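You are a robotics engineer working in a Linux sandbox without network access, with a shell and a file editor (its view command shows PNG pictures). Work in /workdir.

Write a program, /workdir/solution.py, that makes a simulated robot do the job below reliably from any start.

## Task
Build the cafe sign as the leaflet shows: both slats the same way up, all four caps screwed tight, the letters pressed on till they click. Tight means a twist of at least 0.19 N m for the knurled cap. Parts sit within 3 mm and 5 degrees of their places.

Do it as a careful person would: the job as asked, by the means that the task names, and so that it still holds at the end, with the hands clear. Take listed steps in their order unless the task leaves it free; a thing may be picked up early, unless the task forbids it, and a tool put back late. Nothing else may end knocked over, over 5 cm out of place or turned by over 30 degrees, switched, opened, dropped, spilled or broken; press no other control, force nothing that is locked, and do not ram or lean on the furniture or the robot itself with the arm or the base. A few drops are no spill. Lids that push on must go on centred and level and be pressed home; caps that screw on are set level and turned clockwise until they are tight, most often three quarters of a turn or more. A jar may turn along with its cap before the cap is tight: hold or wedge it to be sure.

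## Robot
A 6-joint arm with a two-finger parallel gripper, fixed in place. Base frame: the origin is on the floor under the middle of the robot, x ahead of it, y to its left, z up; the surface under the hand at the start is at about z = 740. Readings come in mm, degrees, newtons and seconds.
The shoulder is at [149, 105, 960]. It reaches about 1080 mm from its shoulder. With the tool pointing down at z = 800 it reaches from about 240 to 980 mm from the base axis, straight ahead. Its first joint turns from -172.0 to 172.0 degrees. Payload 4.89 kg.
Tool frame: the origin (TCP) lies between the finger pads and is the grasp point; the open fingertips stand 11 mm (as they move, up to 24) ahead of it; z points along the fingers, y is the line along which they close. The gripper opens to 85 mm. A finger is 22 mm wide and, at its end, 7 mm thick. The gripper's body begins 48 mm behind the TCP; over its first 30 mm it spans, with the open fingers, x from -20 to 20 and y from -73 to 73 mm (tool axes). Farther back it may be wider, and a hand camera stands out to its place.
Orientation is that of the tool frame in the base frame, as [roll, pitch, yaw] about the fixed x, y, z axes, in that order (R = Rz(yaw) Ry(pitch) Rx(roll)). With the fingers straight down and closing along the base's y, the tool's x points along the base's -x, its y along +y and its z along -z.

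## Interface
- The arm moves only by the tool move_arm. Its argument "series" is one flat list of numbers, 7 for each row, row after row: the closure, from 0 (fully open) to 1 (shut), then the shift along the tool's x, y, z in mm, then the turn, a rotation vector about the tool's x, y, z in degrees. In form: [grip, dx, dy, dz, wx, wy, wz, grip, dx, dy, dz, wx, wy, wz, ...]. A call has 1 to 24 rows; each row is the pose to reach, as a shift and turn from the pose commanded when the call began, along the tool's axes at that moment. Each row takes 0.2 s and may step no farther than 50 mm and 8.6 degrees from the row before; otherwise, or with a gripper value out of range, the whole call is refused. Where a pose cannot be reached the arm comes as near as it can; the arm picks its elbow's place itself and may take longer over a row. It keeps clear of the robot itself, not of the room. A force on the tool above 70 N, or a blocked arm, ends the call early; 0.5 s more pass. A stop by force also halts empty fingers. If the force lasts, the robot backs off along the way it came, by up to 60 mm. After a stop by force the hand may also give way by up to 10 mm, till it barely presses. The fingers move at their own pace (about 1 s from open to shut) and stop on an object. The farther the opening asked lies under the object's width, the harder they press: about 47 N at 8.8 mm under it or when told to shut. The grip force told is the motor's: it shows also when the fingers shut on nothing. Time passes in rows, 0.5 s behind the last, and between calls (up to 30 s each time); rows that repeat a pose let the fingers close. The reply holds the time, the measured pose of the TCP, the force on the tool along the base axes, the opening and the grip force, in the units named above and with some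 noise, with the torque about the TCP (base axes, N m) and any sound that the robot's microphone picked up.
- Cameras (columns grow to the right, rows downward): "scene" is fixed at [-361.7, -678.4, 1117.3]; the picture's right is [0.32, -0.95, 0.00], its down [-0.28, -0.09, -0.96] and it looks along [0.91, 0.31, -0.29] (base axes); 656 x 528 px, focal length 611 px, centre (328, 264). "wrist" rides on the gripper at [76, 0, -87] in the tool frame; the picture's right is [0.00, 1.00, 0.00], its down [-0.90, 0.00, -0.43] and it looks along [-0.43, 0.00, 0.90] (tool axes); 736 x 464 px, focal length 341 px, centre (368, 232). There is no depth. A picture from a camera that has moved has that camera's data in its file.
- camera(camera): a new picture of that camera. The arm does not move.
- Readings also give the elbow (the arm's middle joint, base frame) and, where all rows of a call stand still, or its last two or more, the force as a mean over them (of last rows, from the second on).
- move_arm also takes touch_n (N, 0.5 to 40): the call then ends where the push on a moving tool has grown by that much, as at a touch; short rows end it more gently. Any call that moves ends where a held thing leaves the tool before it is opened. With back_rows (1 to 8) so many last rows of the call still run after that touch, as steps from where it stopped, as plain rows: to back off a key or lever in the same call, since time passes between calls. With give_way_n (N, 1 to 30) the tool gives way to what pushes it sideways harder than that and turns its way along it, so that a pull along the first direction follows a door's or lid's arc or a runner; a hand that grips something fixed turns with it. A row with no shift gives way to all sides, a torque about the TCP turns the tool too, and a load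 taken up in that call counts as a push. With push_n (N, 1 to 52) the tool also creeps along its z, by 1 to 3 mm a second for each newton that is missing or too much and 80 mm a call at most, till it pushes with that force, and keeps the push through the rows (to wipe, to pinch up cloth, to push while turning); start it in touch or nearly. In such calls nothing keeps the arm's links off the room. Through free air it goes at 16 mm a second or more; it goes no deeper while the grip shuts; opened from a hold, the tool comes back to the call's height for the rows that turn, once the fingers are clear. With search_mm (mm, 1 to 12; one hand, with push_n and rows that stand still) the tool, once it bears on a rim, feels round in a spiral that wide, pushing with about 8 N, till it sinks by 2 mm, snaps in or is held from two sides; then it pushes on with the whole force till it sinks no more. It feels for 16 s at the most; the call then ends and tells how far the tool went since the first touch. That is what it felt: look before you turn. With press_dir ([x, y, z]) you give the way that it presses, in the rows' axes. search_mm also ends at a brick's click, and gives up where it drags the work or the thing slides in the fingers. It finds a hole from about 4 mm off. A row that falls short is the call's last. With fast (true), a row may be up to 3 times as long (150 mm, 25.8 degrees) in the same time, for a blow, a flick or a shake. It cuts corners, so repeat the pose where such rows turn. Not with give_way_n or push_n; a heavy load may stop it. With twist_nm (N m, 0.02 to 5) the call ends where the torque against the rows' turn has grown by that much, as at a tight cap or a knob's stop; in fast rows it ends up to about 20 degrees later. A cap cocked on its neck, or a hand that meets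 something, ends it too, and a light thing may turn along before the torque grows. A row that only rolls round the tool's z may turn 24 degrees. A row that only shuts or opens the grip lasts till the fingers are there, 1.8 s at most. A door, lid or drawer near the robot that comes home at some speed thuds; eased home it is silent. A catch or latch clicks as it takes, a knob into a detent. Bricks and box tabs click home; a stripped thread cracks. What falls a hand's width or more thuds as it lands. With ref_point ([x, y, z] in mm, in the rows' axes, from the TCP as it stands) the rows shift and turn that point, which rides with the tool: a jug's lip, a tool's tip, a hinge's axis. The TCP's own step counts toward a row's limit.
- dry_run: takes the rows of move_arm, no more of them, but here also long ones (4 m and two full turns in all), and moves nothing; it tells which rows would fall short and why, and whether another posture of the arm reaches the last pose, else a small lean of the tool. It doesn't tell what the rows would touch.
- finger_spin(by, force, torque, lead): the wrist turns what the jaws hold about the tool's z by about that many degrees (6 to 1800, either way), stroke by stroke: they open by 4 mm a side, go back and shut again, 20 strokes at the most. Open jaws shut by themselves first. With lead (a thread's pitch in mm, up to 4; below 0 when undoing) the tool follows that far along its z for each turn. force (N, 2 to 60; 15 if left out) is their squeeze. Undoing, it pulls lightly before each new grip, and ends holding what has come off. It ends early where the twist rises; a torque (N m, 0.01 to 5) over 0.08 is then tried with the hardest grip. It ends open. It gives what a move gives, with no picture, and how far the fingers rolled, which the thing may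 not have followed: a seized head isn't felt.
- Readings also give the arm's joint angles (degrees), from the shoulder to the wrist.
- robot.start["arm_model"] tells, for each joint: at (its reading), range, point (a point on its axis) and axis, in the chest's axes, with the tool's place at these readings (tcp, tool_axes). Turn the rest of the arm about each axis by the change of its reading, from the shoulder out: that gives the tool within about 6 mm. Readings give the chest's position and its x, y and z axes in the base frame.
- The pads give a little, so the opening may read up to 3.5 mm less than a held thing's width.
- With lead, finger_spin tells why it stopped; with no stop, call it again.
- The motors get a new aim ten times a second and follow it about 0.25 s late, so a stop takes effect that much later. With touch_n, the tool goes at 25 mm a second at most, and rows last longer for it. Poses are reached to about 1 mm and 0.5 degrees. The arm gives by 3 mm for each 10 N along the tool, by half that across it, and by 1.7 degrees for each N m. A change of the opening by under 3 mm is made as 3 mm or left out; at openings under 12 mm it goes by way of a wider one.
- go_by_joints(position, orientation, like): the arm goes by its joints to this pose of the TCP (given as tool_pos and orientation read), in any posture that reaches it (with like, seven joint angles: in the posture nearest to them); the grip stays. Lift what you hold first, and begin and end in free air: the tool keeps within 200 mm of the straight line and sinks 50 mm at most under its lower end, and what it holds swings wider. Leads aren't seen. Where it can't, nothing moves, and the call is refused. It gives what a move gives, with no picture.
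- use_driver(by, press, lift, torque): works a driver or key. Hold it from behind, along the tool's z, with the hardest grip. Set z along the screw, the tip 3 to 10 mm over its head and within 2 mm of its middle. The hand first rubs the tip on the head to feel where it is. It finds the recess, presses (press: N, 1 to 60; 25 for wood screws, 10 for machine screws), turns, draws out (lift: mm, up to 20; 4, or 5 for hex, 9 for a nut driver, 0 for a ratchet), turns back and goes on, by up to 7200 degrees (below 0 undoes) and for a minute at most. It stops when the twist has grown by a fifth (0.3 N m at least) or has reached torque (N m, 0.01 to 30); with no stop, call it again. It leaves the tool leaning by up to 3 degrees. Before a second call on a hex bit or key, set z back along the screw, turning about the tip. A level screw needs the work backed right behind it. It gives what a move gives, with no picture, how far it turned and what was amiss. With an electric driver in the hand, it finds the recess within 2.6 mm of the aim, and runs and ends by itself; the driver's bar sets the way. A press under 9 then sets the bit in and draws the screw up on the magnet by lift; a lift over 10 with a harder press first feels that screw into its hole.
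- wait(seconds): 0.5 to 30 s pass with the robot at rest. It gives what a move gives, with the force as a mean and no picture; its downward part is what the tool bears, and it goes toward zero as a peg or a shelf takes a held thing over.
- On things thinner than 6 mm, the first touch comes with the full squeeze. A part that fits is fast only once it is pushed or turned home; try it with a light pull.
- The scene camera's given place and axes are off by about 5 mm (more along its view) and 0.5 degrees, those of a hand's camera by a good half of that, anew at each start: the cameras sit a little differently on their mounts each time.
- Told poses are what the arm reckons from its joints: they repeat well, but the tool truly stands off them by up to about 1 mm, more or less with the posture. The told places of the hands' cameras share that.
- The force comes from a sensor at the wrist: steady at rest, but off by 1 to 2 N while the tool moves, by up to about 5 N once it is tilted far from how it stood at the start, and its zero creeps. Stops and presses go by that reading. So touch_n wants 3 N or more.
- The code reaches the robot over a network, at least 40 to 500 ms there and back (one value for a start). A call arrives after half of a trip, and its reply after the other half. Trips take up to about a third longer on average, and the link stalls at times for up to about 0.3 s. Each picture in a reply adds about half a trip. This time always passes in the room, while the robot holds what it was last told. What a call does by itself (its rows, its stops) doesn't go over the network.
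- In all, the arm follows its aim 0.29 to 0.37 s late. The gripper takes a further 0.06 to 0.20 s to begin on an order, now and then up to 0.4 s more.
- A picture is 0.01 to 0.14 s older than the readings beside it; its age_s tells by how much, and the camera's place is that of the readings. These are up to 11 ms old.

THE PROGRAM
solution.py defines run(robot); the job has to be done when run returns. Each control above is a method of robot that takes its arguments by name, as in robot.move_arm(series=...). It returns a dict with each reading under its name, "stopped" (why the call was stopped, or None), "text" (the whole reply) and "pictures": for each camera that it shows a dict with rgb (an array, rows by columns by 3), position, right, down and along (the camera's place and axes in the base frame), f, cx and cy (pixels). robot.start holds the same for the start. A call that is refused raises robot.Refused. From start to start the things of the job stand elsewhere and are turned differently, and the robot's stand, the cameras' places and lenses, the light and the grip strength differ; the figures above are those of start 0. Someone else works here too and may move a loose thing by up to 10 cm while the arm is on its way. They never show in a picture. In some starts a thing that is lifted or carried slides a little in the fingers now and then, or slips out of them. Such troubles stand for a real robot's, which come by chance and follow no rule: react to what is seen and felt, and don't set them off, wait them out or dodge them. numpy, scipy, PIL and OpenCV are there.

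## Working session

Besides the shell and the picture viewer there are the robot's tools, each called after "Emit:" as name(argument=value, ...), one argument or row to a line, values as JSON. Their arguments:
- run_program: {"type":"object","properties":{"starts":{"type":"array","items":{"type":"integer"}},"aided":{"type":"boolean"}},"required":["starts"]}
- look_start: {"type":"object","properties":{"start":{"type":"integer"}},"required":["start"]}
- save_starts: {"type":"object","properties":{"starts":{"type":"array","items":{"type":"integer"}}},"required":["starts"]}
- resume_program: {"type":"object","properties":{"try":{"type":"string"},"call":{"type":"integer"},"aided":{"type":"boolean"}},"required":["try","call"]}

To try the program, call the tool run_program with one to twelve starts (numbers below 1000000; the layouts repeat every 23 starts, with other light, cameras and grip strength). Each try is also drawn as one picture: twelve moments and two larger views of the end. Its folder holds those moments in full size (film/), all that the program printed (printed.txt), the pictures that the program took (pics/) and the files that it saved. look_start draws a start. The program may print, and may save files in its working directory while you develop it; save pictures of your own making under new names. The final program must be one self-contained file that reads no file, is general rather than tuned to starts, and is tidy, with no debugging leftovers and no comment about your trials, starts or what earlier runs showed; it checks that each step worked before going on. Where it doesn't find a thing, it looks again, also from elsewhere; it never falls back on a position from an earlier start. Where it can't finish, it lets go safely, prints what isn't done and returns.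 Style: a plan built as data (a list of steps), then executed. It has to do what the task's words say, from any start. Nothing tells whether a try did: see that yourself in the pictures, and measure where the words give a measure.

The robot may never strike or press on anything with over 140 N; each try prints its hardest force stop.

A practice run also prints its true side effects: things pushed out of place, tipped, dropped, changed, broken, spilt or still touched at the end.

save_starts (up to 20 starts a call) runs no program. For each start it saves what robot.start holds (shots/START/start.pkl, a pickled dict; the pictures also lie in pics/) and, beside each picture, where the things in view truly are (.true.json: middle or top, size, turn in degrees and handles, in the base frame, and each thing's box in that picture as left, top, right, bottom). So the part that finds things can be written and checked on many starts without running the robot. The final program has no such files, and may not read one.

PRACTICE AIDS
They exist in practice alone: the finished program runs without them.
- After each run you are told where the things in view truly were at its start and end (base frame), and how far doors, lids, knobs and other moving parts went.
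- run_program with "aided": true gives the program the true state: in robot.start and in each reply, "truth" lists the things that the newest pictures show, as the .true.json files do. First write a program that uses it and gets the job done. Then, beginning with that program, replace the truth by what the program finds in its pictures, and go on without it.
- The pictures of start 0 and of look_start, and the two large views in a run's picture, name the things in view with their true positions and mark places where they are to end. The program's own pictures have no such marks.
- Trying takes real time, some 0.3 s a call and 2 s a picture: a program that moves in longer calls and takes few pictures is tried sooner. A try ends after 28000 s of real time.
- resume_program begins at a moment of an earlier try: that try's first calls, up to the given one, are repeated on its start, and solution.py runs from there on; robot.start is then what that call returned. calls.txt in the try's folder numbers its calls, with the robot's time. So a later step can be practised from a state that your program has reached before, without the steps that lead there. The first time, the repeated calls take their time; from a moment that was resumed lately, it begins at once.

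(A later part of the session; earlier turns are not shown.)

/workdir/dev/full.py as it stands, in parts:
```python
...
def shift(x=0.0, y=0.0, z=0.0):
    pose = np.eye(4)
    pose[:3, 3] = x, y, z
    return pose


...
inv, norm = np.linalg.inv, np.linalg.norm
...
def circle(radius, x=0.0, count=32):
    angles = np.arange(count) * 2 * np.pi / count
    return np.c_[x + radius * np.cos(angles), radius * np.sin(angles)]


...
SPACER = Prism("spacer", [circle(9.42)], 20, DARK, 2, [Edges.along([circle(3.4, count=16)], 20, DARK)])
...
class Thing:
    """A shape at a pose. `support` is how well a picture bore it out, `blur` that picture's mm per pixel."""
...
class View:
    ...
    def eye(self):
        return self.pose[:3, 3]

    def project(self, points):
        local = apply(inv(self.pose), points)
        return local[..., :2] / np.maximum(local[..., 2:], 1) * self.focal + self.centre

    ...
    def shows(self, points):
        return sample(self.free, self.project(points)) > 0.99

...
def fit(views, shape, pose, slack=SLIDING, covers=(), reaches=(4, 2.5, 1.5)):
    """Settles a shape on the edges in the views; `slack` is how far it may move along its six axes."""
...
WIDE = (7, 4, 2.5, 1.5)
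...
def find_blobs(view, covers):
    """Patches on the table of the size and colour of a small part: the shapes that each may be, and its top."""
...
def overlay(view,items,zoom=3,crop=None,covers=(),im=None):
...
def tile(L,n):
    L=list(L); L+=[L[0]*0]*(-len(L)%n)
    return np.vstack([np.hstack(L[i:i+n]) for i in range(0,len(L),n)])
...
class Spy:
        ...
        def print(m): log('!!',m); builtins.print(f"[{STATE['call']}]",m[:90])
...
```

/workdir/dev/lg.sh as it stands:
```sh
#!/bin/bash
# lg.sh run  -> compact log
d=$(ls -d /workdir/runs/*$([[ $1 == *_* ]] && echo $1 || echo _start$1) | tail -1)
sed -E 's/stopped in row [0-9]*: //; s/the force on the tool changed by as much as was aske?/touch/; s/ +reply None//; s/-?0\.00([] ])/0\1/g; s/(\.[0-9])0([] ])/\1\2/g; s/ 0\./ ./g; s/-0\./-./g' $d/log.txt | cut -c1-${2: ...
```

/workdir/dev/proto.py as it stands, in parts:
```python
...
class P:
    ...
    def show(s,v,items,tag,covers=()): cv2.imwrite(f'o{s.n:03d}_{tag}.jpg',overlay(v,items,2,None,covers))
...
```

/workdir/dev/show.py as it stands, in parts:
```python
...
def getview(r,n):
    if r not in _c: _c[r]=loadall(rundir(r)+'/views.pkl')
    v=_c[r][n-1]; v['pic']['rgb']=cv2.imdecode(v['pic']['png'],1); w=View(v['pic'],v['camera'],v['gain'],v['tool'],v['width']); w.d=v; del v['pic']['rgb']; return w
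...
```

```bash
cd /workdir && cat src/b_arm.py; ls runs | tail -20; for s in 375 352 329; do echo == $s; cat runs/058_start$s/printed.txt | tail -20; done
```

```text
# ---------------------------------------------------------------- the arm

NEAREST, NEAREST_WHEN_HIGH, MOST_FOLDED = 290.0, 425.0, 650.0


class Arm:
    """Moves the hand to absolute poses and keeps the newest readings."""

    def __init__(self, robot):
        self.robot, self.table, self.sounds = robot, TABLE_HEIGHT, ""
        self.note(robot.start)
        self.opening = self.width
        model = robot.start["arm_model"]
        point, axis = np.array(model["point"]), np.array(model["axis"])
        self.shoulder = point[0] + robot.start["chest position"] - UP * TABLE_HEIGHT
        self.side_offset = (point[5] - point[0]) @ axis[1]
        self.links = [norm(np.cross(point[b] - point[a], axis[1])) for a, b in ((1, 3), (3, 4))]
        self.wrist_offset = abs((point[6] - point[5]) @ axis[5])
        self.hand_length = abs((model["tcp"] - point[5]) @ axis[6])

    def note(self, reply):
        self.reply, self.width = reply, reply["width"]
        self.sounds += str(reply.get("heard") or "")
        if reply.get("heard") or reply.get("stopped"): log('   reply', reply.get("heard"), (reply.get("stopped") or '')[:70], reply['tool_pos'], reply['force'], reply['wrist_torque'], reply['width'])  #DBG
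        self.pose = shift(*np.subtract(reply["tool_pos"], UP * self.table))
        self.pose[:3, :3] = Rotation.from_euler("xyz", reply["orientation"], degrees=True).as_matrix()

    def rest(self, seconds=0.5):
        """Stands still, and gives the weight that the hand feels meanwhile."""
        self.note(self.robot.wait(seconds=seconds))
        return -self.reply["force"][2]

    def raise_table(self, level):
        """Counts heights from this level from now on."""
        self.table, self.pose = self.table + level, shift(z=-level) @ self.pose

    def polar(self, point):
        """Bearing and distance of a point from the first joint's axis."""
        x, y = point[:2] - self.shoulder[:2]
        return np.degrees(np.arctan2(y, x)), np.hypot(x, y)

    def at_polar(self, bearing, distance, z):
        return apply(shift(*self.shoulder[:2]) @ turn(z=bearing), (distance, 0, z))

    def above(self, place, z):
        """The hand pointing down over a place, or as near as it gets, its camera on the robot's side."""
        bearing, distance = self.polar(place)
        return flat(*self.at_polar(bearing, np.clip(distance, NEAREST + 60, 820), z), bearing) @ HAND_DOWN

    def posture(self, pose):
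        """How much more the arm could stretch at this pose, and how far its last joint is rolled."""
        wrist = apply(pose, -UP * self.hand_length)
        bearing, distance = self.polar(wrist)
        side = turn(z=bearing - np.degrees(np.arcsin(min(1, self.side_offset / distance))))[:3, 1]
        back = unit(np.cross(side, pose[:3, 2]))
        span = norm(np.cross(wrist + self.wrist_offset * back - self.shoulder, side))
        roll = np.degrees(np.arctan2(back @ pose[:3, 1], back @ pose[:3, 0]))
        return sum(self.links) - span, roll

    def reaches(self, pose, spare=8.0):
        """Whether the arm gets there. Fingers that point far back at the robot would bring the forearm low."""
        (left, roll), (bearing, distance) = self.posture(pose), self.polar(pose[:3, 3])
        outward = turn(z=bearing)[:3, 0] @ pose[:3, 2]
        return (spare < left < MOST_FOLDED - spare and abs(roll) < 169 and distance > NEAREST
                and outward > 0.8 * pose[2, 2])

    def within_reach(self, pose):
        """The pose, shifted in or out as far as the elbow needs."""
        bearing, distance = self.polar(pose[:3, 3])
        outward = turn(z=bearing)[:3, 0]
        nearest = np.interp(pose[2, 3], (160, 305), (NEAREST, NEAREST_WHEN_HIGH))
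        pose = shift(*outward * max(0, nearest - distance)) @ pose
        for _ in range(6):
            left = self.posture(pose)[0]
            pose = shift(*outward * (left - np.clip(left, 2, MOST_FOLDED))) @ pose
        return pose

    def follow(self, poses, **options):
        """Runs through the poses, one a row. Tells whether it got to the last."""
        closure = float(np.clip(1 - self.opening / 85, 0, 1))
        origin = self.pose
        for first in range(0, len(poses), 24):
            rows = poses[first:first + 24]
            series = [float(v) for row in rows for v in (closure, *twist_of(inv(origin) @ row))]
            self.note(self.robot.move_arm(series=series, **options))
            origin = rows[-1]
            if self.reply["stopped"] or (not options and norm((self.pose - origin)[:3, 3]) > 10):
                log('   short', self.pose[:3, 3], origin[:3, 3], self.posture(self.pose), self.reply['joint angles']) if not self.reply["stopped"] else 0  #DBG
                return False
        return True

    def slide(self, way, step=20.0, rest=0, **options):
        """Moves straight without turning."""
        count = int(norm(way) / step) + 1
        poses = [shift(*np.multiply(way, k / count)) @ self.pose for k in range(1, count + 1)]
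        return self.follow(poses + poses[-1:] * rest, **options)

    def set_opening(self, opening):
        self.opening = opening
        self.follow([self.pose] * 2)

    def roll(self, angle, rise=0.0, **options):
        """Turns the hand about its own axis; clockwise from above, if it points down."""
        shares = np.linspace(0, 1, int(abs(angle) / 23.5) + 2)[1:]
        return self.follow([shift(z=share * rise) @ self.pose @ turn(z=share * angle) for share in shares], **options)

    def feel_level(self, opening, depth):
        """The height of what the fingertips come down on within this depth."""
        self.set_opening(opening)
        self.slide(-depth * UP, 1.5, touch_n=4)
        self.follow([self.pose] * 3, push_n=4)
        return self.pose[2, 3] - tip_reach(self.width)

    def settle(self, target, near=0.3, straight=0.15):
        """Takes out what a move has left over. The arm skips tiny moves, so each gets a detour."""
        for _ in range(8):
            spin = twist_of(inv(self.pose) @ target)[3:]
            log('   spin', spin)  #DBG
            if norm(spin * [0.4, 0.4, 1]) <= straight:
                break
            self.follow([self.pose @ turn(*spin - 1.5 * unit(spin))])
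            self.follow([self.pose @ turn(*twist_of(inv(self.pose) @ target)[3:])] * 2)
        for _ in range(5):
            way = target[:3, 3] - self.pose[:3, 3]
            log('   way', way, twist_of(inv(self.pose) @ target)[3:])  #DBG
            if norm(way * [1, 1, 0.2]) <= near:
                break
            if way[2] > -1.5:
                self.slide(way + 3 * UP, rest=1)
            self.slide(target[:3, 3] - self.pose[:3, 3], rest=2)

    def attitude(self, pose):
        """Heading and lean of the hand. The heading is counted so that it never wraps the last joint."""
        lean = swing(-UP, pose[:3, 2])
        joint = self.polar(pose[:3, 3])[0] + self.posture(pose)[1]
        return np.r_[joint + wrap(yaw_of(turn(*-lean) @ pose @ HAND_DOWN) - joint), lean]

    def route(self, start, end):
        """Rows along the straight line between two poses, bent where it would leave the arm's reach."""
        a, b = (np.r_[pose[:3, 3], self.attitude(pose)] for pose in (start, end))
        count = int(max(norm((b - a)[:3]) / 40, norm((b - a)[3:]) / 7.5)) + 2
        return [self.within_reach(shift(*row[:3]) @ turn(*row[4:]) @ turn(z=row[3]) @ HAND_DOWN)
                for row in np.linspace(a, b, count)[1:]]

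    def path(self, stops, height):
        """Rows that rise to the height, pass over the stops and come down at the last one."""
        raised = [shift(z=max(0, height - pose[2, 3])) @ pose for pose in (self.pose, *stops)]
        poses, rows = [self.pose, *raised, stops[-1]], [self.pose]
        for start, end in zip(poses, poses[1:]):
            for row in () if np.allclose(start, end) else self.route(start, end):
                back = (rows[-1] - row)[:3, 3]
                rows += [shift(*share * back) @ row for share in np.linspace(1, 0, int(norm(back) / 46) + 2)[1:]]
        return rows[1:] + rows[-1:] * 2
055_start370
055_start371
055_start372
055_start373
055_start374
055_start375
055_start376
055_start377
055_start378
055_start379
056_start358
056_start366
056_start371
056_start375
057_start329
057_start352
057_start375
058_start329
058_start352
058_start375
== 375
[69] Setback: the fingers met something beside the spacer
[98] Setback: the arm did not get there
[785] Setback: no spacer was found where the hand can take it
[945] Setback: no spacer was found where the hand can take it
[1191] Setback: no spacer was found where the hand can take it
[1441] Setback: no spacer was found where the hand can take it
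[1642] Setback: no spacer was found where the hand can take it
[1928] Setback: no spacer was found where the hand can take it
[2151] Setback: no spacer was found where the hand can take it
[2325] Setback: no spacer was found where the hand can take it
[2329] Not done: put a spacer on the lower right stud
== 352
[73] Setback: the fingers met something beside the spacer
[91] Setback: the fingers met something beside the spacer
[120] Setback: the arm did not get there
[627] Setback: no spacer was found where the hand can take it
[758] Setback: no spacer was found where the hand can take it
[903] Setback: no spacer was found where the hand can take it
[1008] Setback: no spacer was found where the hand can take it
[1151] Setback: no spacer was found where the hand can take it
[1321] Setback: no spacer was found where the hand can take it
[1427] Setback: no spacer was found where the hand can take it
[1532] Setback: no spacer was found where the hand can take it
[1536] Not done: put a spacer on the lower right stud
== 329
[71] Setback: the fingers met something beside the spacer
[93] Setback: the fingers met something beside the spacer
[122] Setback: the arm did not get there
[369] Setback: no spacer was found where the hand can take it
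[800] Setback: no spacer was found where the hand can take it
[917] Setback: no spacer was found where the hand can take it
[1051] Setback: no spacer was found where the hand can take it
[1280] Setback: no spacer was found where the hand can take it
[1385] Setback: no spacer was found where the hand can take it
[1492] Setback: no spacer was found where the hand can take it
[1692] Setback: no spacer was found where the hand can take it
[1783] Setback: no spacer was found where the hand can take it
[1787] Not done: put a spacer on the lower left stud; put a spacer on the lower right stud
```

```bash
cd /workdir && dev/lg.sh 058_start375 200 | grep -E 'STEP|Setback|PLANTED|set down|gripped|examine|survey|check| gap|drag' | head -90
```

```text
0 0s p0 STEP find the board and the parts
22 29s p7 survey 7 [417.04 565.35 0 0 0 5.64] [[teal slat 273.0 920 1.0] [white slat 332.0 832.0 .99] [spacer 499.0 296.0 1.0] [spacer 524.0 347.0 1.0] [letter C 627.0 701.0 .99] [letter F 649.0 297.0
22 29s p7 STEP calibrate the wrist camera
44 68s p14 STEP gauge the height of the table
48 77s p15 STEP choose the top of the sign
51 79s p16 STEP have all studs within reach
51 79s p16 STEP plant
64 102s p20  examine spacer [755.19 322.1 10] [[755.65 322.04 10.23] [0 0 -1.0] 1.0]
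69 118s p20 !! Setback: the fingers met something beside the spacer
72 122s p20 STEP plant
84 141s p24  examine spacer [755.65 322.04 10] [[755.64 322.18 10.06] [0 0 -1.0] 1.0]
90 151s p25  gripped 60 17.3 40.4 [-.87 -.47 -.03] 1.0 [270.43 161.33]
98 176s p25 !! Setback: the arm did not get there
101 179s p25 STEP plant
113 199s p29  examine spacer [524.27 346.87 10] [[524.21 347.24 10.15] [0 0 -1.0] 1.0]
123 219s p30  gripped 60 17.6 42.9 [0.46 .26 .01] 1.0 [499.33 -165.51]
132 240s p31 PLANTED far 1082
132 240s p31 STEP put a spacer on the upper left stud
148 265s p36  examine spacer [498.85 296.47 10] [[498.89 296.39 9.92] [0 0 -1.0] 1.0]
154 276s p37  gripped 0 17.6 42.4 [-.24 -.08 0] 1.0 [401.66 .62]
165 294s p39  gap -.24 [0.86 .36] True [0.1 -.8 -.4] [0.09 .01 .02]
169 300s p40  check spacer [0.24 .76 0 0 0 0] .72
169 300s p40 STEP put a spacer on the upper right stud
193 333s p48 survey 7 [417.05 565.52 0 0 0 5.51] [[teal slat 274.0 920 1.0] [white slat 332.0 833.0 1.0] [letter F 650 298.0 .79] [cap 609.0 378.0 .98] [letter A 760 424.0 1.0] [letter E 801.0 478.0 .
206 363s p52  examine spacer [417.05 565.52 0] None
219 388s p56  examine spacer [297.45 645.97 15.0] None
232 413s p60  examine spacer [601.15 538.16 15.0] None
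245 438s p64  examine spacer [645.15 304.16 15.0] None
258 461s p68  examine spacer [157.29 808.37 15.0] None
271 486s p72  examine spacer [79.29 444.37 15.0] None
284 506s p76  examine spacer [905.59 647.13 15.0] [[943.64 593.0 10.21] [0 0 -1.0] 1.0]
290 515s p77  gripped 45.0 18.4 44.6 [-.67 .18 .33] 1.0 [11.71 11.91]
294 525s p77  set down [0.46 -1.09 .25 .12 -.03 -.27] [757.05 325.52 0] 44.90
311 554s p82  examine spacer [757.05 325.52 10] [[755.96 325.91 10.28] [0 0 -1.0] 1.0]
317 566s p83  gripped 0 18.4 45.0 [0.07 .06 0] 1.0 [158.35 5.08]
326 581s p85  gap .03 [0.58 .22] True [-.2 -.4 .3] [0.01 -.03 .01]
330 588s p86  check spacer [0.21 .24 0 0 0 0] .75
330 588s p86 STEP put a spacer on the lower left stud
357 624s p95 survey 8 [416.81 565.89 0 0 0 5.58] [[teal slat 274.0 921.0 .99] [white slat 332.0 833.0 .97] [letter F 650 299.0 .98] [letter A 761.0 423.0 .9] [letter E 626.0 702.0 .82] [cap 609.0 377.
370 653s p99  examine spacer [416.81 565.89 0] None
383 677s p103  examine spacer [278.64 740.59 15.0] None
396 703s p107  examine spacer [609.34 377.7 15.0] None
409 722s p111  examine spacer [550.64 802.59 15.0] None
422 746s p115  examine spacer [687.05 275.52 15.0] None
434 763s p119  examine spacer [377.46 973.59 15.0] None
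447 786s p123  examine spacer [381.34 155.7 15.0] None
460 804s p127  examine spacer [902.64 658.59 15.0] [[915.99 666.08 10.5] [-.01 -.01 -1.0] .78]
471 824s p128  gripped 52.5 17.6 44.3 [-.4 -.29 -.18] 1.0 [2.8 -165.05]
475 835s p128  set down [-.82 -.4 -1.35 .17 .05 -.32] [764.47 319.46 9.38] 37.60
492 865s p133  examine spacer [756.81 325.89 9.38] [[757.32 325.9 8.96] [1.0 0 0] .8]
499 879s p134  gripped 30.18 17.3 44.1 [0.08 -.24 -.01] 1.0 [202.8 -61.39]
503 890s p134  set down [-.09 .18 .62 .05 0 .11] [757.13 325.03 0] 60.00
521 923s p139  examine spacer [757.13 325.03 10] [[757.1 325.25 10.19] [0 .01 -1.0] .76]
528 935s p140  gripped 0 18.4 44.7 [0.05 .57 0] .5 [159.26 -5.03]
545 956s p142  gap 33.6 [0.15 .8] True [-1.3 -.9 .3] [0.09 -.16 0]
548 963s p143  gap .09 [0.24 .52] True [-.6 -1.1 .3] [0.14 -.09 0]
552 969s p144  check spacer [-.35 1.3 0 0 0 0] .59
552 969s p144 STEP put a spacer on the lower right stud
579 1004s p153 survey 8 [416.77 565.79 0 0 0 5.54] [[teal slat 274.0 920 .99] [white slat 332.0 833.0 .99] [letter F 650 297.0 .72] [letter A 761.0 423.0 .82] [letter E 801.0 478.0 .99] [cap 609.0 378
592 1034s p157  examine spacer [416.77 565.79 0] None
605 1059s p161  examine spacer [329.59 532.48 15.0] None
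618 1084s p165  examine spacer [291.4 541.5 15.0] None
631 1110s p169  examine spacer [619.4 443.5 15.0] None
644 1135s p173  examine spacer [644.7 305.36 15.0] None
657 1153s p177  examine spacer [736.7 737.36 15.0] None
669 1170s p181  examine spacer [776.45 692.87 15.0] None
681 1191s p185  examine spacer [-32.6 579.5 15.0] None
694 1211s p189  examine spacer [27.63 995.02 15.0] None
707 1233s p193  examine spacer [-192.28 756.89 15.0] None
720 1254s p197  examine spacer [-224.28 862.89 15.0] None
733 1279s p201  examine spacer [421.11 521.0 30] None
746 1303s p205  examine spacer [412.42 610.58 30] None
759 1328s p209  examine spacer [288.01 598.52 30] None
772 1353s p213  examine spacer [545.53 533.06 30] None
785 1378s p217  examine spacer [536.84 622.64 30] None
785 1378s p217 !! Setback: no spacer was found where the hand can take it
788 1383s p217 STEP put a spacer on the lower right stud
812 1418s p225 survey 7 [417.1 565.33 0 0 0 5.5] [[teal slat 274.0 920 1.0] [white slat 332.0 833.0 .99] [letter F 650 298.0 .79] [cap 610 377.0 .92] [letter A 760 424.0 .99] [letter E 801.0 478.0 .93
825 1448s p229  examine spacer [417.1 565.33 0] None
838 1472s p233  examine spacer [299.83 529.15 15.0] None
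851 1497s p237  examine spacer [300.36 646.8 15.0] None
864 1523s p241  examine spacer [606.41 539.51 15.0] None
877 1548s p245  examine spacer [187.83 369.15 15.0] None
890 1574s p249  examine spacer [646.41 305.51 15.0] None
903 1597s p253  examine spacer [81.93 439.92 15.0] None
916 1618s p257  examine spacer [906.03 634.55 15.0] None
929 1640s p261  examine spacer [-56.07 751.92 15.0] None
942 1659s p265  examine spacer [196.73 1045.44 15.0] None
945 1662s p266  examine spacer [74.36 1158.8 15.0] [[104.53 1215.62 6.76] [1.0 0 -.05] .75]
945 1662s p266 !! Setback: no spacer was found where the hand can take it
```

```bash
cd /workdir && cat dev/show.py | head -30; python3 dev/show.py 2 1 058_start375:126 058_start375:128 058_start375:134 058_start375:138
```

```text
"""show.py cols scale run:pic[:crop] ..."""
exec(open('dev/full.py').read())
import sys,glob
SH={s.name:s for s in [v for v in globals().values() if isinstance(v,Prism)]+list(LETTERS.values())}
def loadall(f):
    out=[]
    try:
        h=open(f,'rb')
        while True: out.append(pickle.load(h))
    except (EOFError,FileNotFoundError): return out
def rundir(r): return sorted(glob.glob(f'runs/*{r}' if '_' in r else f'runs/*_start{r}'))[-1]
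_c={}
def getview(r,n):
    if r not in _c: _c[r]=loadall(rundir(r)+'/views.pkl')
    v=_c[r][n-1]; v['pic']['rgb']=cv2.imdecode(v['pic']['png'],1); w=View(v['pic'],v['camera'],v['gain'],v['tool'],v['width']); w.d=v; del v['pic']['rgb']; return w
if sys.argv[0].endswith('show.py'):
    L=[]; sc=float(sys.argv[2])
    for a in sys.argv[3:]:
        r,n,*c=a.split(':'); v=getview(r,int(n)); im=overlay(v,[],2); P=None
        for p,tag,T,C in loadall(rundir(r)+'/draws.pkl'):
            if p==int(n):
                im=overlay(v,[(SH[k],q) for k,q in T if k in SH],2,None,[Thing(SH[k],q) for k,q in C],im)
                if T and tag!='board': P=v.project(apply(T[0][1],[0,0,8]))*2
        if c: im=cv2.getRectSubPix(im,(int(c[0]),)*2,tuple(float(x) for x in ((2*int(c[1]),2*int(c[2])) if len(c)>1 else P if P is not None else (736,500))))
        im=cv2.resize(im,None,fx=sc,fy=sc,interpolation=cv2.INTER_AREA); cv2.putText(im,a,(3,14),0,.5,(0,255,255),1); L.append(im)
    cv2.imwrite('dev/a.jpg',tile(L,int(sys.argv[1])))
```

View /workdir/dev/a.jpg

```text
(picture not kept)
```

```bash
cd /workdir && dev/lg.sh 058_start375 220 | awk '$1>=90 && $1<=102' | grep -v -E ' spin| way'; for s in 352 329; do echo == $s; dev/lg.sh 058_start$s 170 | grep -E 'STEP|Setback|PLANTED|set down|gripped|examine.*\[\[|short|drag' | head -60; done
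```

```text
90 151s p25  gripped 60 17.3 40.4 [-.87 -.47 -.03] 1.0 [270.43 161.33]
92 154s p25  weight spacer .8 [-.22 -.39 -.35]
98 176s p25    short [584.2 597.1 137.98] [585.22 596.35 150.03] [202.02 -21.27] [37.8 40.4 0 82.4 142.4 86.1 21.2]
98 176s p25 !! Setback: the arm did not get there
101 179s p25 STEP plant
== 352
0 0s p0 STEP find the board and the parts
24 37s p8 STEP calibrate the wrist camera
46 81s p15 STEP gauge the height of the table
50 91s p16 STEP choose the top of the sign
53 94s p17 STEP have all studs within reach
53 94s p17 STEP plant
66 119s p21  examine spacer [759.35 320.14 10] [[755.85 320.46 10.51] [0 0 -1.0] 1.0]
73 139s p21 !! Setback: the fingers met something beside the spacer
76 144s p21 STEP plant
88 165s p25  examine spacer [755.85 320.46 10] [[755.79 320.26 10.58] [0 0 -1.0] 1.0]
91 174s p25 !! Setback: the fingers met something beside the spacer
94 179s p25 STEP plant
107 207s p29  examine spacer [755.79 320.26 10] [[755.87 320.32 10.49] [0 0 -1.0] 1.0]
114 225s p30  gripped 60 18.5 43.0 [-.03 -.16 .22] 1.0 [292.24 -137.88]
120 243s p30    short [586.2 595.3 136.72] [586.19 595.46 150.17] [200.27 -20.72] [37.6 40.6 0 82.1 141.9 86.1 20.7]
120 243s p30 !! Setback: the arm did not get there
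123 247s p30 STEP plant
135 269s p34  examine spacer [527.37 349.01 10] [[524.62 345.62 10.54] [0 0 -1.0] 1.0]
143 289s p35  gripped 60 17.2 42.1 [-.39 .38 .01] 1.0 [499.67 -165.07]
152 311s p36 PLANTED far 1082
152 311s p36 STEP put a spacer on the upper left stud
168 339s p41  examine spacer [499.54 294.66 10] [[499.05 294.93 10.64] [0 -.01 -1.0] 1.0]
174 352s p42  gripped 0 17.2 42.9 [0.11 -.57 0] 1.0 [402.98 1.17]
195 386s p45 STEP put a spacer on the upper right stud
322 634s p85  examine spacer [932.25 591.62 15.0] [[944.02 591.63 10.12] [0 -.01 -1.0] 1.0]
328 645s p86  gripped 45.0 18.5 42.6 [0.55 .4 .17] 1.0 [12.19 3.08]
332 656s p86  set down [0.61 -1.01 .57 -.09 .3 -.37] [758.68 325.4 0] 45.30
349 688s p91  examine spacer [758.68 325.4 10] [[757.81 326.07 10.65] [0 0 -1.0] 1.0]
355 701s p92  gripped 0 18.5 43.2 [-.3 .03 0] 1.0 [157.4 5.22]
370 730s p95 STEP put a spacer on the lower left stud
499 956s p136  examine spacer [899.05 641.16 15.0] [[909.16 648.06 8.9] [1.0 0 -.01] 1.0]
506 971s p137  gripped 52.8 17.2 41.8 [0.41 .43 -.09] 1.0 [0.57 -135.28]
511 986s p137  set down [0.15 -.69 .62 -.11 .18 -.14] [756.57 324.54 0] 37.70
528 1018s p142  examine spacer [756.57 324.54 10] [[754.32 325.29 10.29] [0 0 -1.0] 1.0]
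534 1031s p143  gripped 0 17.2 39.3 [-.96 .17 0] 1.0 [159.93 5.12]
549 1058s p146 STEP put a spacer on the lower right stud
627 1203s p171  examine spacer [925.13 695.14 15.0] [[934.24 708.49 9.04] [1.0 0 -.01] 1.0]
627 1203s p171 !! Setback: no spacer was found where the hand can take it
630 1208s p171 STEP put a spacer on the lower right stud
758 1464s p211  examine spacer [924.59 702.06 15.0] [[934.4 708.5 9.04] [1.0 0 -.02] 1.0]
758 1464s p211 !! Setback: no spacer was found where the hand can take it
761 1468s p211 STEP put a spacer on the lower right stud
903 1716s p256  examine spacer [923.11 700.14 15.0] [[934.35 708.52 8.91] [1.0 0 0] .99]
903 1716s p256 !! Setback: no spacer was found where the hand can take it
906 1722s p256 STEP put a spacer on the lower right stud
1008 1913s p289  examine spacer [921.24 709.17 15.0] [[934.42 708.53 8.99] [1.0 0 -.01] 1.0]
1008 1913s p289 !! Setback: no spacer was found where the hand can take it
1011 1918s p289 STEP put a spacer on the lower right stud
1151 2191s p333  examine spacer [925.0 703.08 15.0] [[934.36 708.61 8.91] [1.0 0 -.03] .99]
1151 2191s p333 !! Setback: no spacer was found where the hand can take it
1154 2196s p333 STEP put a spacer on the lower right stud
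1321 2488s p386  examine spacer [924.0 700.27 15.0] [[934.33 708.59 9.03] [1.0 0 -.01] 1.0]
1321 2488s p386 !! Setback: no spacer was found where the hand can take it
1324 2493s p386 STEP put a spacer on the lower right stud
1427 2688s p419  examine spacer [921.17 705.58 15.0] [[934.08 708.46 9.06] [1.0 0 -.03] 1.0]
1427 2688s p419 !! Setback: no spacer was found where the hand can take it
1430 2693s p419 STEP put a spacer on the lower right stud
1532 2893s p451  examine spacer [925.41 702.75 15.0] [[934.4 708.58 9.06] [1.0 0 0] 1.0]
1532 2893s p451 !! Setback: no spacer was found where the hand can take it
== 329
0 0s p0 STEP find the board and the parts
24 34s p8 STEP calibrate the wrist camera
46 75s p15 STEP gauge the height of the table
50 84s p16 STEP choose the top of the sign
53 87s p17 STEP have all studs within reach
53 87s p17 STEP plant
66 110s p21  examine spacer [755.39 319.72 10] [[755.58 321.84 10.69] [0 0 -1.0] 1.0]
71 126s p21 !! Setback: the fingers met something beside the spacer
74 130s p21 STEP plant
86 150s p25  examine spacer [755.58 321.84 10] [[755.39 321.81 10.78] [0 0 -1.0] 1.0]
93 163s p25 !! Setback: the fingers met something beside the spacer
96 167s p25 STEP plant
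109 193s p29  examine spacer [755.39 321.81 10] [[755.57 321.82 10.72] [0 0 -1.0] 1.0]
116 210s p30  gripped 60 18.5 40.4 [0.33 .24 .02] 1.0 [292.17 -138.47]
122 227s p30    short [584.7 597.0 136.74] [585.11 596.59 150.07] [201.35 -21.12] [37.8 40.5 0 82.3 142.2 86.0 21.1]
122 227s p30 !! Setback: the arm did not get there
125 231s p30 STEP plant
137 251s p34  examine spacer [522.79 349.29 10] [[524.04 346.95 10.66] [0 0 -1.0] 1.0]
145 269s p35  gripped 60 17.6 40 [-.06 .25 -.2] 1.0 [499.58 -165.63]
154 290s p36 PLANTED far 1083
154 290s p36 STEP put a spacer on the upper left stud
170 316s p41  examine spacer [498.82 296.25 10] [[498.78 296.12 10.56] [0 0 -1.0] 1.0]
176 328s p42  gripped 0 17.6 40.3 [-.78 .05 0] 1.0 [401.68 .69]
189 349s p45 STEP put a spacer on the upper right stud
369 670s p101 !! Setback: no spacer was found where the hand can take it
372 674s p101 STEP put a spacer on the upper right stud
514 926s p146  examine spacer [931.23 588.15 15.0] [[943.73 592.57 10.22] [0 .01 -1.0] 1.0]
520 936s p147  gripped 45.0 18.5 40.9 [0.32 .39 .17] 1.0 [13.44 11.67]
524 945s p147  set down [0.11 .03 -.47 -.05 -.05 -.13] [756.61 325.51 0] 45.00
541 975s p152  examine spacer [756.61 325.51 10] [[756.68 326.07 10.6] [0 0 -1.0] 1.0]
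547 987s p153  gripped 0 18.5 40.8 [-.39 -.55 0] .98 [157.69 4.66]
566 1018s p156 STEP put a spacer on the lower left stud
800 1449s p229 !! Setback: no spacer was found where the hand can take it
803 1453s p229 STEP put a spacer on the lower left stud
917 1654s p265  examine spacer [909.23 650.09 15.0] [[920.31 668.7 10.62] [-.01 0 -1.0] .76]
917 1654s p265 !! Setback: no spacer was found where the hand can take it
920 1658s p265 STEP put a spacer on the lower left stud
1051 1887s p306  examine spacer [906.22 661.02 15.0] [[920.23 668.65 10.59] [-.01 -.01 -1.0] .76]
1051 1887s p306 !! Setback: no spacer was found where the hand can take it
1054 1892s p306 STEP put a spacer on the lower left stud
1280 2306s p377 !! Setback: no spacer was found where the hand can take it
1283 2310s p377 STEP put a spacer on the lower left stud
1385 2496s p409  examine spacer [909.64 650.79 15.0] [[920.38 668.79 10.43] [-.01 0 -1.0] .76]
1385 2496s p409 !! Setback: no spacer was found where the hand can take it
1388 2500s p409 STEP put a spacer on the lower left stud
1492 2679s p442  examine spacer [906.14 660.72 15.0] [[920.31 668.66 10.54] [-.01 0 -1.0] .76]
1492 2679s p442 !! Setback: no spacer was found where the hand can take it
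1495 2683s p442 STEP put a spacer on the lower left stud
1692 3048s p504 !! Setback: no spacer was found where the hand can take it
1695 3053s p504 STEP put a spacer on the lower left stud
1783 3202s p532  examine spacer [906.14 643.56 15.0] [[920.24 668.71 10.52] [-.01 0 -1.0] .77]
1783 3202s p532 !! Setback: no spacer was found where the hand can take it
```

```bash
cd /workdir; for s in 375 352 329; do echo == $s; dev/lg.sh 058_start$s 900 | grep -E ' survey' | head -3 | grep -o -E 'p[0-9]+ survey|\[spacer[^]]*\]|\[cap[^]]*\]' | tr '\n' ' '; echo; done; sed -n 1,175p src/a_see.py
```

```text
== 375
p7 survey [spacer 499.0 296.0 1.0] [spacer 524.0 347.0 1.0] [spacer 755.0 322.0 1.0] [cap 608.0 378.0 .85] [cap 699.0 535.0 .96] [cap 704.0 449.0 .92] [cap 833.0 601.0 .98] p48 survey [cap 609.0 378.0 .98] [cap 834.0 601.0 1.0] [cap 700 535.0 .88] [cap 702.0 448.0 .85] p95 survey [cap 609.0 377.0 .71] [cap 700 535.0 .92] [cap 702.0 448.0 .85] [cap 834.0 601.0 .9] 
== 352
p8 survey [spacer 502.0 297.0 1.0] [spacer 527.0 349.0 1.0] [cap 614.0 380 .9] [spacer 759.0 320 1.0] [cap 702.0 537.0 .88] [cap 838.0 604.0 .96] [cap 712.0 446.0 .85] p53 survey [cap 609.0 376.0 .94] [cap 702.0 534.0 .69] [cap 835.0 600 .77] [cap 704.0 446.0 .9] p104 survey [cap 228.0 303.0 .77] [cap 611.0 376.0 .9] [cap 701.0 535.0 .83] [cap 706.0 448.0 .75] 
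== 329
p8 survey [spacer 497.0 298.0 1.0] [spacer 523.0 349.0 1.0] [spacer 755.0 320 1.0] [cap 698.0 536.0 .92] [cap 704.0 449.0 .9] [cap 834.0 603.0 .83] p53 survey [cap 608.0 378.0 .85] [cap 703.0 449.0 .81] [cap 832.0 602.0 .79] [cap 700 535.0 .73] p110 survey [cap 700 535.0 .85] [cap 609.0 378.0 .77] [cap 704.0 449.0 .92] 


# ---------------------------------------------------------------- finding things

TABLE_COLOUR = np.array([150.0, 130.0, 97.0])
WIDE = (7, 4, 2.5, 1.5)


def hues(rgb):
    """Redness, blueness and brightness; the table top has none of them."""
    red, green, blue = np.moveaxis(np.log(rgb / TABLE_COLOUR + 0.1).astype(np.float32), -1, 0)
    return red - green, blue - red, green


def lattice(centre, half, step):
    axis = spread(half, step)
    return (at_height(grid(axis, axis), 0) + centre).reshape(len(axis), len(axis), 3)


def disc(radius, step):
    return (norm(lattice(0, radius, step), axis=2) <= radius).astype(np.uint8)


def average(image, kernel):
    return cv2.filter2D(image.astype(np.float32), -1, kernel / kernel.sum())


COLOURED = {
    BOARD: lambda red, blue, light: (red > 0.06) & (blue < -0.08) & (light > -0.9),
    TEAL_SLAT: lambda red, blue, light: red < -0.3,
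    WHITE_SLAT: lambda red, blue, light: (blue > 0.17) & (red > -0.3) & (light > 0),
    LEAFLET: lambda red, blue, light: (blue > 0.12) & (light > -0.3),
    SPACER: lambda red, blue, light: (blue > 0.1) & (red > -0.25) & (light < -0.45),
    CAP: lambda red, blue, light: (blue > 0.15) & (red > -0.35) & (red < 0.05),
    **dict.fromkeys(LETTERS.values(), lambda red, blue, light: red + 0.4 * np.minimum(blue + 0.3, 0.4).clip(0) > 0.33),
}


def wood_share(views, place):
    """How much of what the views show round this place has the colour of wood."""
    looks = [view.colours(lattice(place, 100, 10)) for view in views]
    return sum((seen & (hues(rgb)[1] < 0.1)).sum() for rgb, seen in looks) / (1 + sum(seen.sum() for _, seen in looks))


def spot_large(views, shape, centre, half, level=0.0, covers=()):
    """Roughly where a patch of the shape's size and colour lies, or None. Of the leaflet, its foot."""
    points = lattice(np.r_[centre[:2], 0 if shape is LEAFLET else level + shape.height], half, 4)
    votes, counts = 0, 0
    for view in views:
        rgb, seen = view.colours(points, covers)
        seen &= norm(points - view.eye, axis=2) < 2.2 * view.eye[2]
        votes, counts = votes + seen * (2.0 * COLOURED[shape](*hues(rgb)) - 1), counts + seen
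    votes = (votes / np.maximum(counts, 1)).astype(np.float32)
    found = []
    for yaw in np.degrees(np.arctan2(-centre[0], centre[1])) + spread(70 if shape is LEAFLET else 90, 2):
        x, y, _ = np.moveaxis(apply(turn(z=-yaw), lattice(0, shape.radius + 20, 4)), 2, 0)
        if shape is LEAFLET:
            over = np.where(y < 40, np.maximum(abs(x) - 210, -y), np.inf)
        else:
            over = np.maximum(abs(x) - shape.half[0], abs(y) - shape.half[1])
        inside, border = over < 0, ((over > 0) & (over < 14)) * np.where(abs(x) > shape.half[0] - 5, 3, 1)
        score = cv2.filter2D(votes, -1, inside / inside.sum() - border / border.sum(), borderType=cv2.BORDER_CONSTANT)
        found.append((score.max(), *points.reshape(-1, 3)[score.argmax(), :2], yaw))
    score, x, y, yaw = max(found)
    log('spot', shape.name, score)  #DBG
    return flat(x, y, level, yaw) if score > 1 else None


def fit_large(views, shape, pose, slack=SLIDING, covers=()):
    """Fits the board, or a slat whichever way round it lies, in the view that shows it best."""
    rim = apply(pose, shape.rim.points)
    view = max(views, key=lambda view: view.shows(rim).mean() - norm(view.eye - pose[:3, 3]) / 2000)
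    rough = fit([view], shape, pose, slack, covers, (10, 6) if slack is SLIDING else (16, 10, 6)).pose
    return best(fit([view], shape, rough @ turn(z=yaw), slack, covers) for yaw in ((0, 180) if shape.marks else (0,)))


def find_leaflet(views, near):
    """The leaning leaflet, as a box that takes in its stand; in a list, which is empty if none is seen."""
    foot = spot_large(views, LEAFLET, near, 600)
    if foot is None:
        return []
    rough = foot @ turn(x=63) @ shift(y=150)
    page = best(fit(views, LEAFLET_PAGE, rough @ shift(x), (10, 2, 3, 0.3, 1, 1), reaches=(10, 6, 3))
                for x in spread(75, 15))
    log('leaflet', twist_of(inv(rough) @ page.pose), page.support)  #DBG
    return [Thing(LEAFLET, (page.pose if page.support > 0.5 else rough) @ shift(z=-LEAFLET.height))]


def racks_under(slats):
    """The rack that these raised slats lie on, and its rails."""
    if not slats:
        return []
    yaws = np.array([yaw_of(slat.pose) for slat in slats])
    x, y, _ = np.mean([slat.place for slat in slats], 0)
    pose = flat(x, y, 0, yaws[0] + np.mean(wrap(2 * (yaws - yaws[0]))) / 2)
    return [Thing(RACK, pose), Thing(RAIL, pose @ shift(-92)), Thing(RAIL, pose @ shift(92))]


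def read_letter(view, place):
    """Tells which letter lies about there, and how: its top, its walls and the ground differ in colour."""
    points, shifts = lattice(0, 36, 1.5).reshape(-1, 3), lattice(0, 9, 1.5).reshape(-1, 3)
    points = points[norm(points, axis=1) < 36]
    top = place + 15 * UP
    rgb, seen = view.colours(top + shifts[:, None] + points)
    red, _, light = hues(rgb)
    features = np.stack([np.clip(red, 0.1, 0.35) * 4, light], 1) * seen[:, None]
    features -= features.mean(2, keepdims=True)
    drop = (view.eye - top) * [1, 1, 0] * 15 / (view.eye - place)[2]
    layers = points + np.linspace(0.5, -0.5, 4)[:, None, None] * drop
    guesses, regions = [], []
    for yaw in range(0, 360, 6):
        local = apply(turn(z=-yaw), layers)
        for shape in LETTERS.values():
            solid = shape.holds(local)
            guesses.append((shape, yaw))
            regions += [solid[0], solid.any(0) & ~solid[0], ~solid.any(0)]
    regions = np.array(regions, np.float32)
    sums = (features.reshape(-1, len(points)) @ regions.T).reshape(len(shifts), 2, -1)
    explained = (sums ** 2 / (regions.sum(1) + 1)).reshape(len(shifts), 2, -1, 3).sum((1, 3))
    where, which = np.unravel_index(explained.argmax(), explained.shape)
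    shape, yaw = guesses[which]
    return fit([view], shape, flat(*place + shifts[where] - drop / 2, yaw))


def reread_letter(views, letter):
    """The letter as the best view shows it; or another one, if that fits its place better."""
    readings = [read_letter(view, letter.place) for view in views]
    readings += [fit([view], letter.shape, letter.pose) for view in views]
    return max(readings, key=lambda reading: (norm(reading.place - letter.place) < 10, reading.support))


def find_blobs(view, covers):
    """Patches on the table of the size and colour of a small part: the shapes that each may be, and its top."""
    points = lattice(view.on_level(view.centre * [1, 0.6], 15)[0], 1.3 * view.eye[2], 2)
    rgb, seen = view.colours(points, covers)
    red, blue, light = (hue * seen for hue in hues(rgb))
    ring = disc(40, 2) - np.pad(disc(30, 2), 5)
    wooden = average(seen & (blue < 0.1) & (light > -0.9), ring) > 0.45 * average(seen, ring)
    for shapes, hue, radius, least in ((list(LETTERS.values()), red, 20, 0.13), ([SPACER], blue - light, 8, 0.55),
                                       ([CAP], blue.clip(0), 10, 0.22)):
        ground = cv2.morphologyEx(cv2.blur(hue, (3, 3)), cv2.MORPH_OPEN, disc(30, 2))
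        blobs = average(hue - ground, disc(radius, 2))
        for top in points[(blobs >= cv2.dilate(blobs, disc(radius + 8, 2))) & (blobs > least) & wooden & seen]:
            yield shapes, top


def find_small(view, covers):
    """The spacers, caps and letters that stand on the table."""
    things = []
    for (shape, *_), top in find_blobs(view, covers):
        places = [view.on_level(view.project(top), z)[0] - z * UP for z in (15, 10, 5)]
        if shape.round:
            thing = best(fit([view], shape, shift(*place), reaches=WIDE) for place in places)
        else:
            thing = read_letter(view, places[0])
        if (thing.support > (0.65 if shape.round else 0.45) and thing.blur < 2.2
                and all(other.distance(thing.place) > 5 for other in things)
                and view.shows(thing.corners).mean() > 0.85):
            things.append(thing)
    return things


# ---------------------------------------------------------------- finding a part that has fallen

def edge_field(view, tone):
    """For each pixel the direction of the edge near it, as a doubled angle, weighted by how plain it is."""
    image = cv2.GaussianBlur(view.rgb @ np.float32(tone) if tone else view.rgb, (0, 0), 1)
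    down, right = np.gradient(np.atleast_3d(image), axis=(0, 1))
    field = ((right + 1j * down) ** 2).mean(2)
    field *= view.free / (abs(field) + 9)
    return cv2.GaussianBlur(np.dstack([field.real, field.imag]).astype(np.float32), (0, 0), 2)


def bore_evidence(views, part):
    """Above zero if the views that face the part's underside show its bores as dark spots; below if they don't."""
```

```bash
cd /workdir && cat > /tmp/far1.py <<'EOF'
import sys
exec(open('dev/show.py').read())
r=sys.argv[1]; P=np.array([float(x) for x in sys.argv[2].split(',')]); L=[]
for n in map(int,sys.argv[3:]):
    v=getview(r,n)
    uv=v.project(P+[0,0,10])
    sh=v.shows(Thing(SPACER,shift(*P)).corners).mean()
    bl=[(s[0].name,t.round()) for s,t in find_blobs(v,[]) if norm((t-P)[:2])<60]
    t=fit([v],SPACER,shift(*P),reaches=WIDE) if sh>0 else None
    print(n,v.eye.round(),uv.round(),sh,bl,t and (t.support,t.blur))
    if 0<uv[0]<736 and 0<uv[1]<464:
        im=overlay(v,[],1); cv2.circle(im,tuple(int(x) for x in uv),14,(0,0,255),1); cv2.putText(im,str(n),(3,14),0,.5,(0,255,255),1); L.append(im)
cv2.imwrite('dev/a.jpg',tile(L,2))
EOF
python3 /tmp/far1.py 058_start375 943.6,593,0 1 2 3 4 5 6 7
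```

```text
1 [397. 162. 392.] [448. 471.] 0.0 [] None
2 [183. 352. 393.] [-29. 396.] 0.0 [] None
3 [-121.  648.  391.] [-1432.  -605.] 0.0 [] None
4 [157. 667. 393.] [-375.  107.] 0.0 [] None
5 [420. 568. 393.] [ 59. 308.] 1.0 [('spacer', array([926., 591.,  15.])), ('cap', array([948., 591.,  15.]))] (np.float64(1.0), np.float64(3.20477600461829))
6 [620. 374. 394.] [369. 355.] 1.0 [('spacer', array([944., 592.,  15.]))] (np.float64(1.0), np.float64(2.292006514578648))
7 [723. 114. 393.] [683. 307.] 1.0 [('spacer', array([936., 576.,  15.])), ('spacer', array([944., 596.,  15.]))] (np.float64(1.0), np.float64(3.229640134482255))
```

View /workdir/dev/a.jpg

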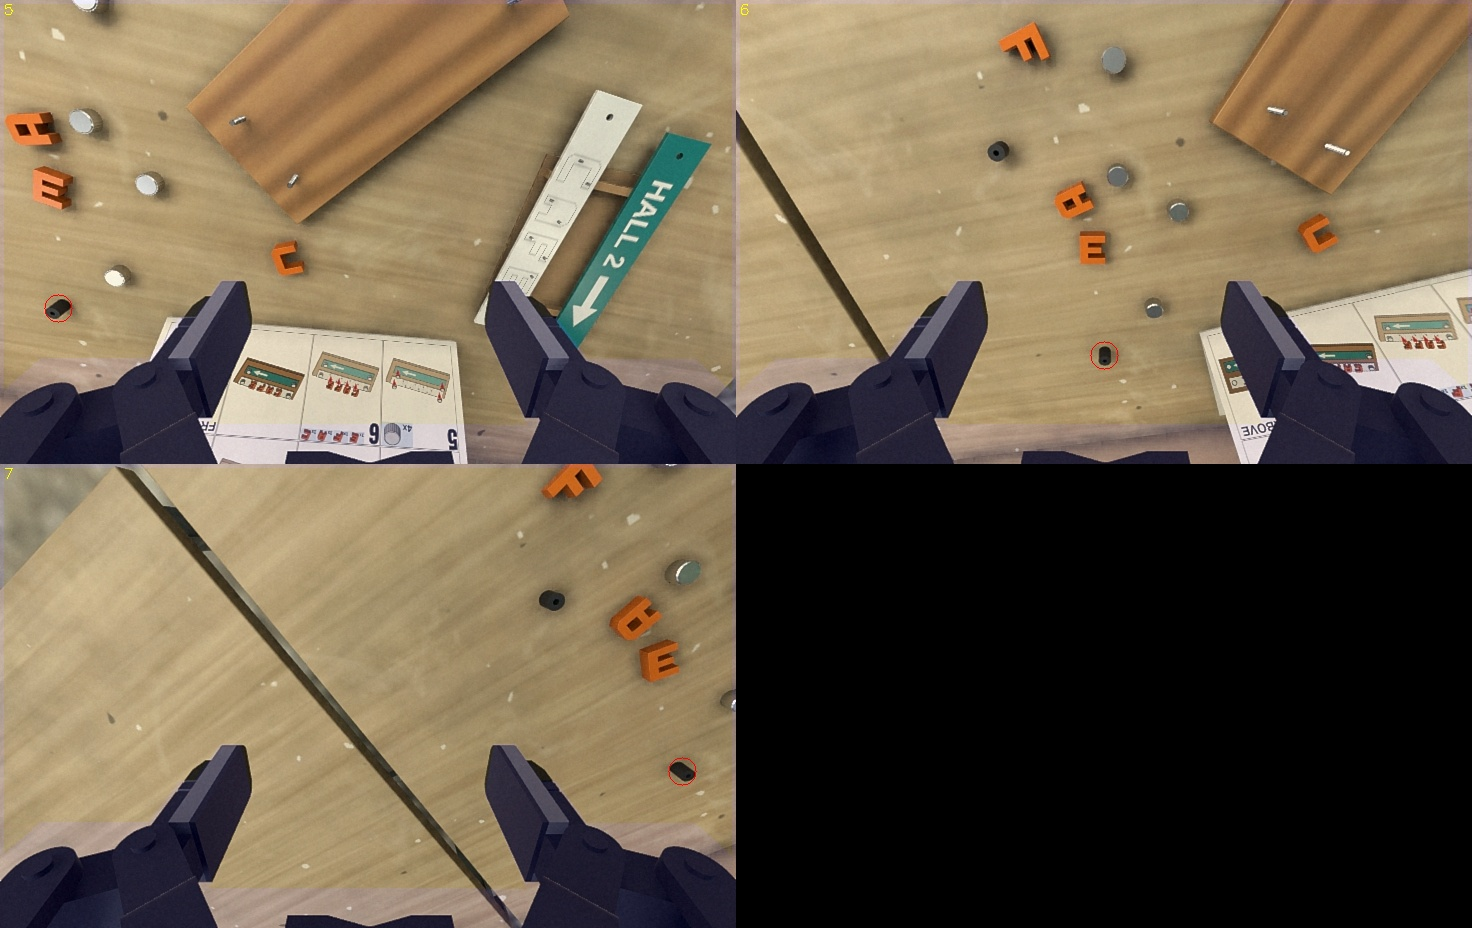

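```bash
cd /workdir && cat dev/replay.py; grep -n "blur" src/*.py; ls runs/055_start375 runs/055_start375/pics | head -30; nproc; ls runs | grep -E '^05[1-5]' | wc -l
```

```text
"""Offline bench from the pictures of a final-build run."""
import sys; sys.argv=['x']; exec(open('dev/fake.py').read())
import json
def pics(run):
    fs=sorted(glob.glob(f'runs/{run}/pics/*_wrist.png'),key=lambda f:int(f.split('/')[-1].split('_')[0]))
    return fs
def load(f):
    p=json.load(open(f[:-4]+'.json')); p['rgb']=cv2.imread(f)[:,:,::-1].copy(); return p
def replay(run):
    n=int(run.split('start')[-1]); r=R0(n); fs=pics(run)
    ref=Builder(r); rel=inv(View(r.start['pictures']['wrist']).told)@ref.arm.pose
    r.start['pictures']={'wrist':load(fs[0]),'scene':load(f'runs/{run}/pics/000_scene.png')}
    b=Builder(r); b.k=0
    def view(k,width=85):
        p=load(fs[k]); tool=shift(z=TABLE_HEIGHT-b.arm.table)@View(p).told@rel
        u,_,v=np.linalg.svd(tool[:3,:3]); tool[:3,:3]=u@v
        b.arm.pose=tool
        return View(p,b.camera,b.gain,tool,width)
    def look(pose=None,height=0):
        b.k+=1; return view(b.k,b.arm.opening)
    b.view,b.look,b.travel=view,look,lambda *a,**k:None
    b.survey(); b.calibrate_camera(); b.gauge_table()
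    print('pics used',b.k); return b
src/a_core.py:291:    """A shape at a pose. `support` is how well a picture bore it out, `blur` that picture's mm per pixel."""
src/a_core.py:295:    blur: float = 0.0
src/a_core.py:465:    blur, leeway = ray @ ray / abs(ray[2]) / focal, max(1.0, 0.7 * focal / abs(ray[2] - shape.height))
src/a_core.py:471:            return Thing(shape, pose, 0.0, blur)
src/a_core.py:484:    return Thing(shape, pose, shape.support(found & (abs(misses(amount)) < reach - 0.5), normals), blur)
src/a_see.py:141:        ground = cv2.morphologyEx(cv2.blur(hue, (3, 3)), cv2.MORPH_OPEN, disc(30, 2))
src/a_see.py:156:        if (thing.support > (0.65 if shape.round else 0.45) and thing.blur < 2.2
src/c_bench.py:120:        if sure or all(part.blur < max(old.blur, 1.0) and part.support > old.support - 0.15 for old in rivals):
src/d_build.py:166:            thing for thing in self.loose if thing.shape.tone is seat.shape.tone is ORANGE and thing.blur > 0.8]
runs/055_start375:
calls.txt
film
film.png
pics
printed.txt
solution.py

runs/055_start375/pics:
000_scene.json
000_scene.png
000_wrist.json
000_wrist.png
003_wrist.json
003_wrist.png
007_wrist.json
007_wrist.png
012_wrist.json
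012_wrist.png
015_wrist.json
015_wrist.png
019_wrist.json
019_wrist.png
022_wrist.json
022_wrist.png
026_wrist.json
026_wrist.png
031_wrist.json
031_wrist.png
035_wrist.json
2
48
```

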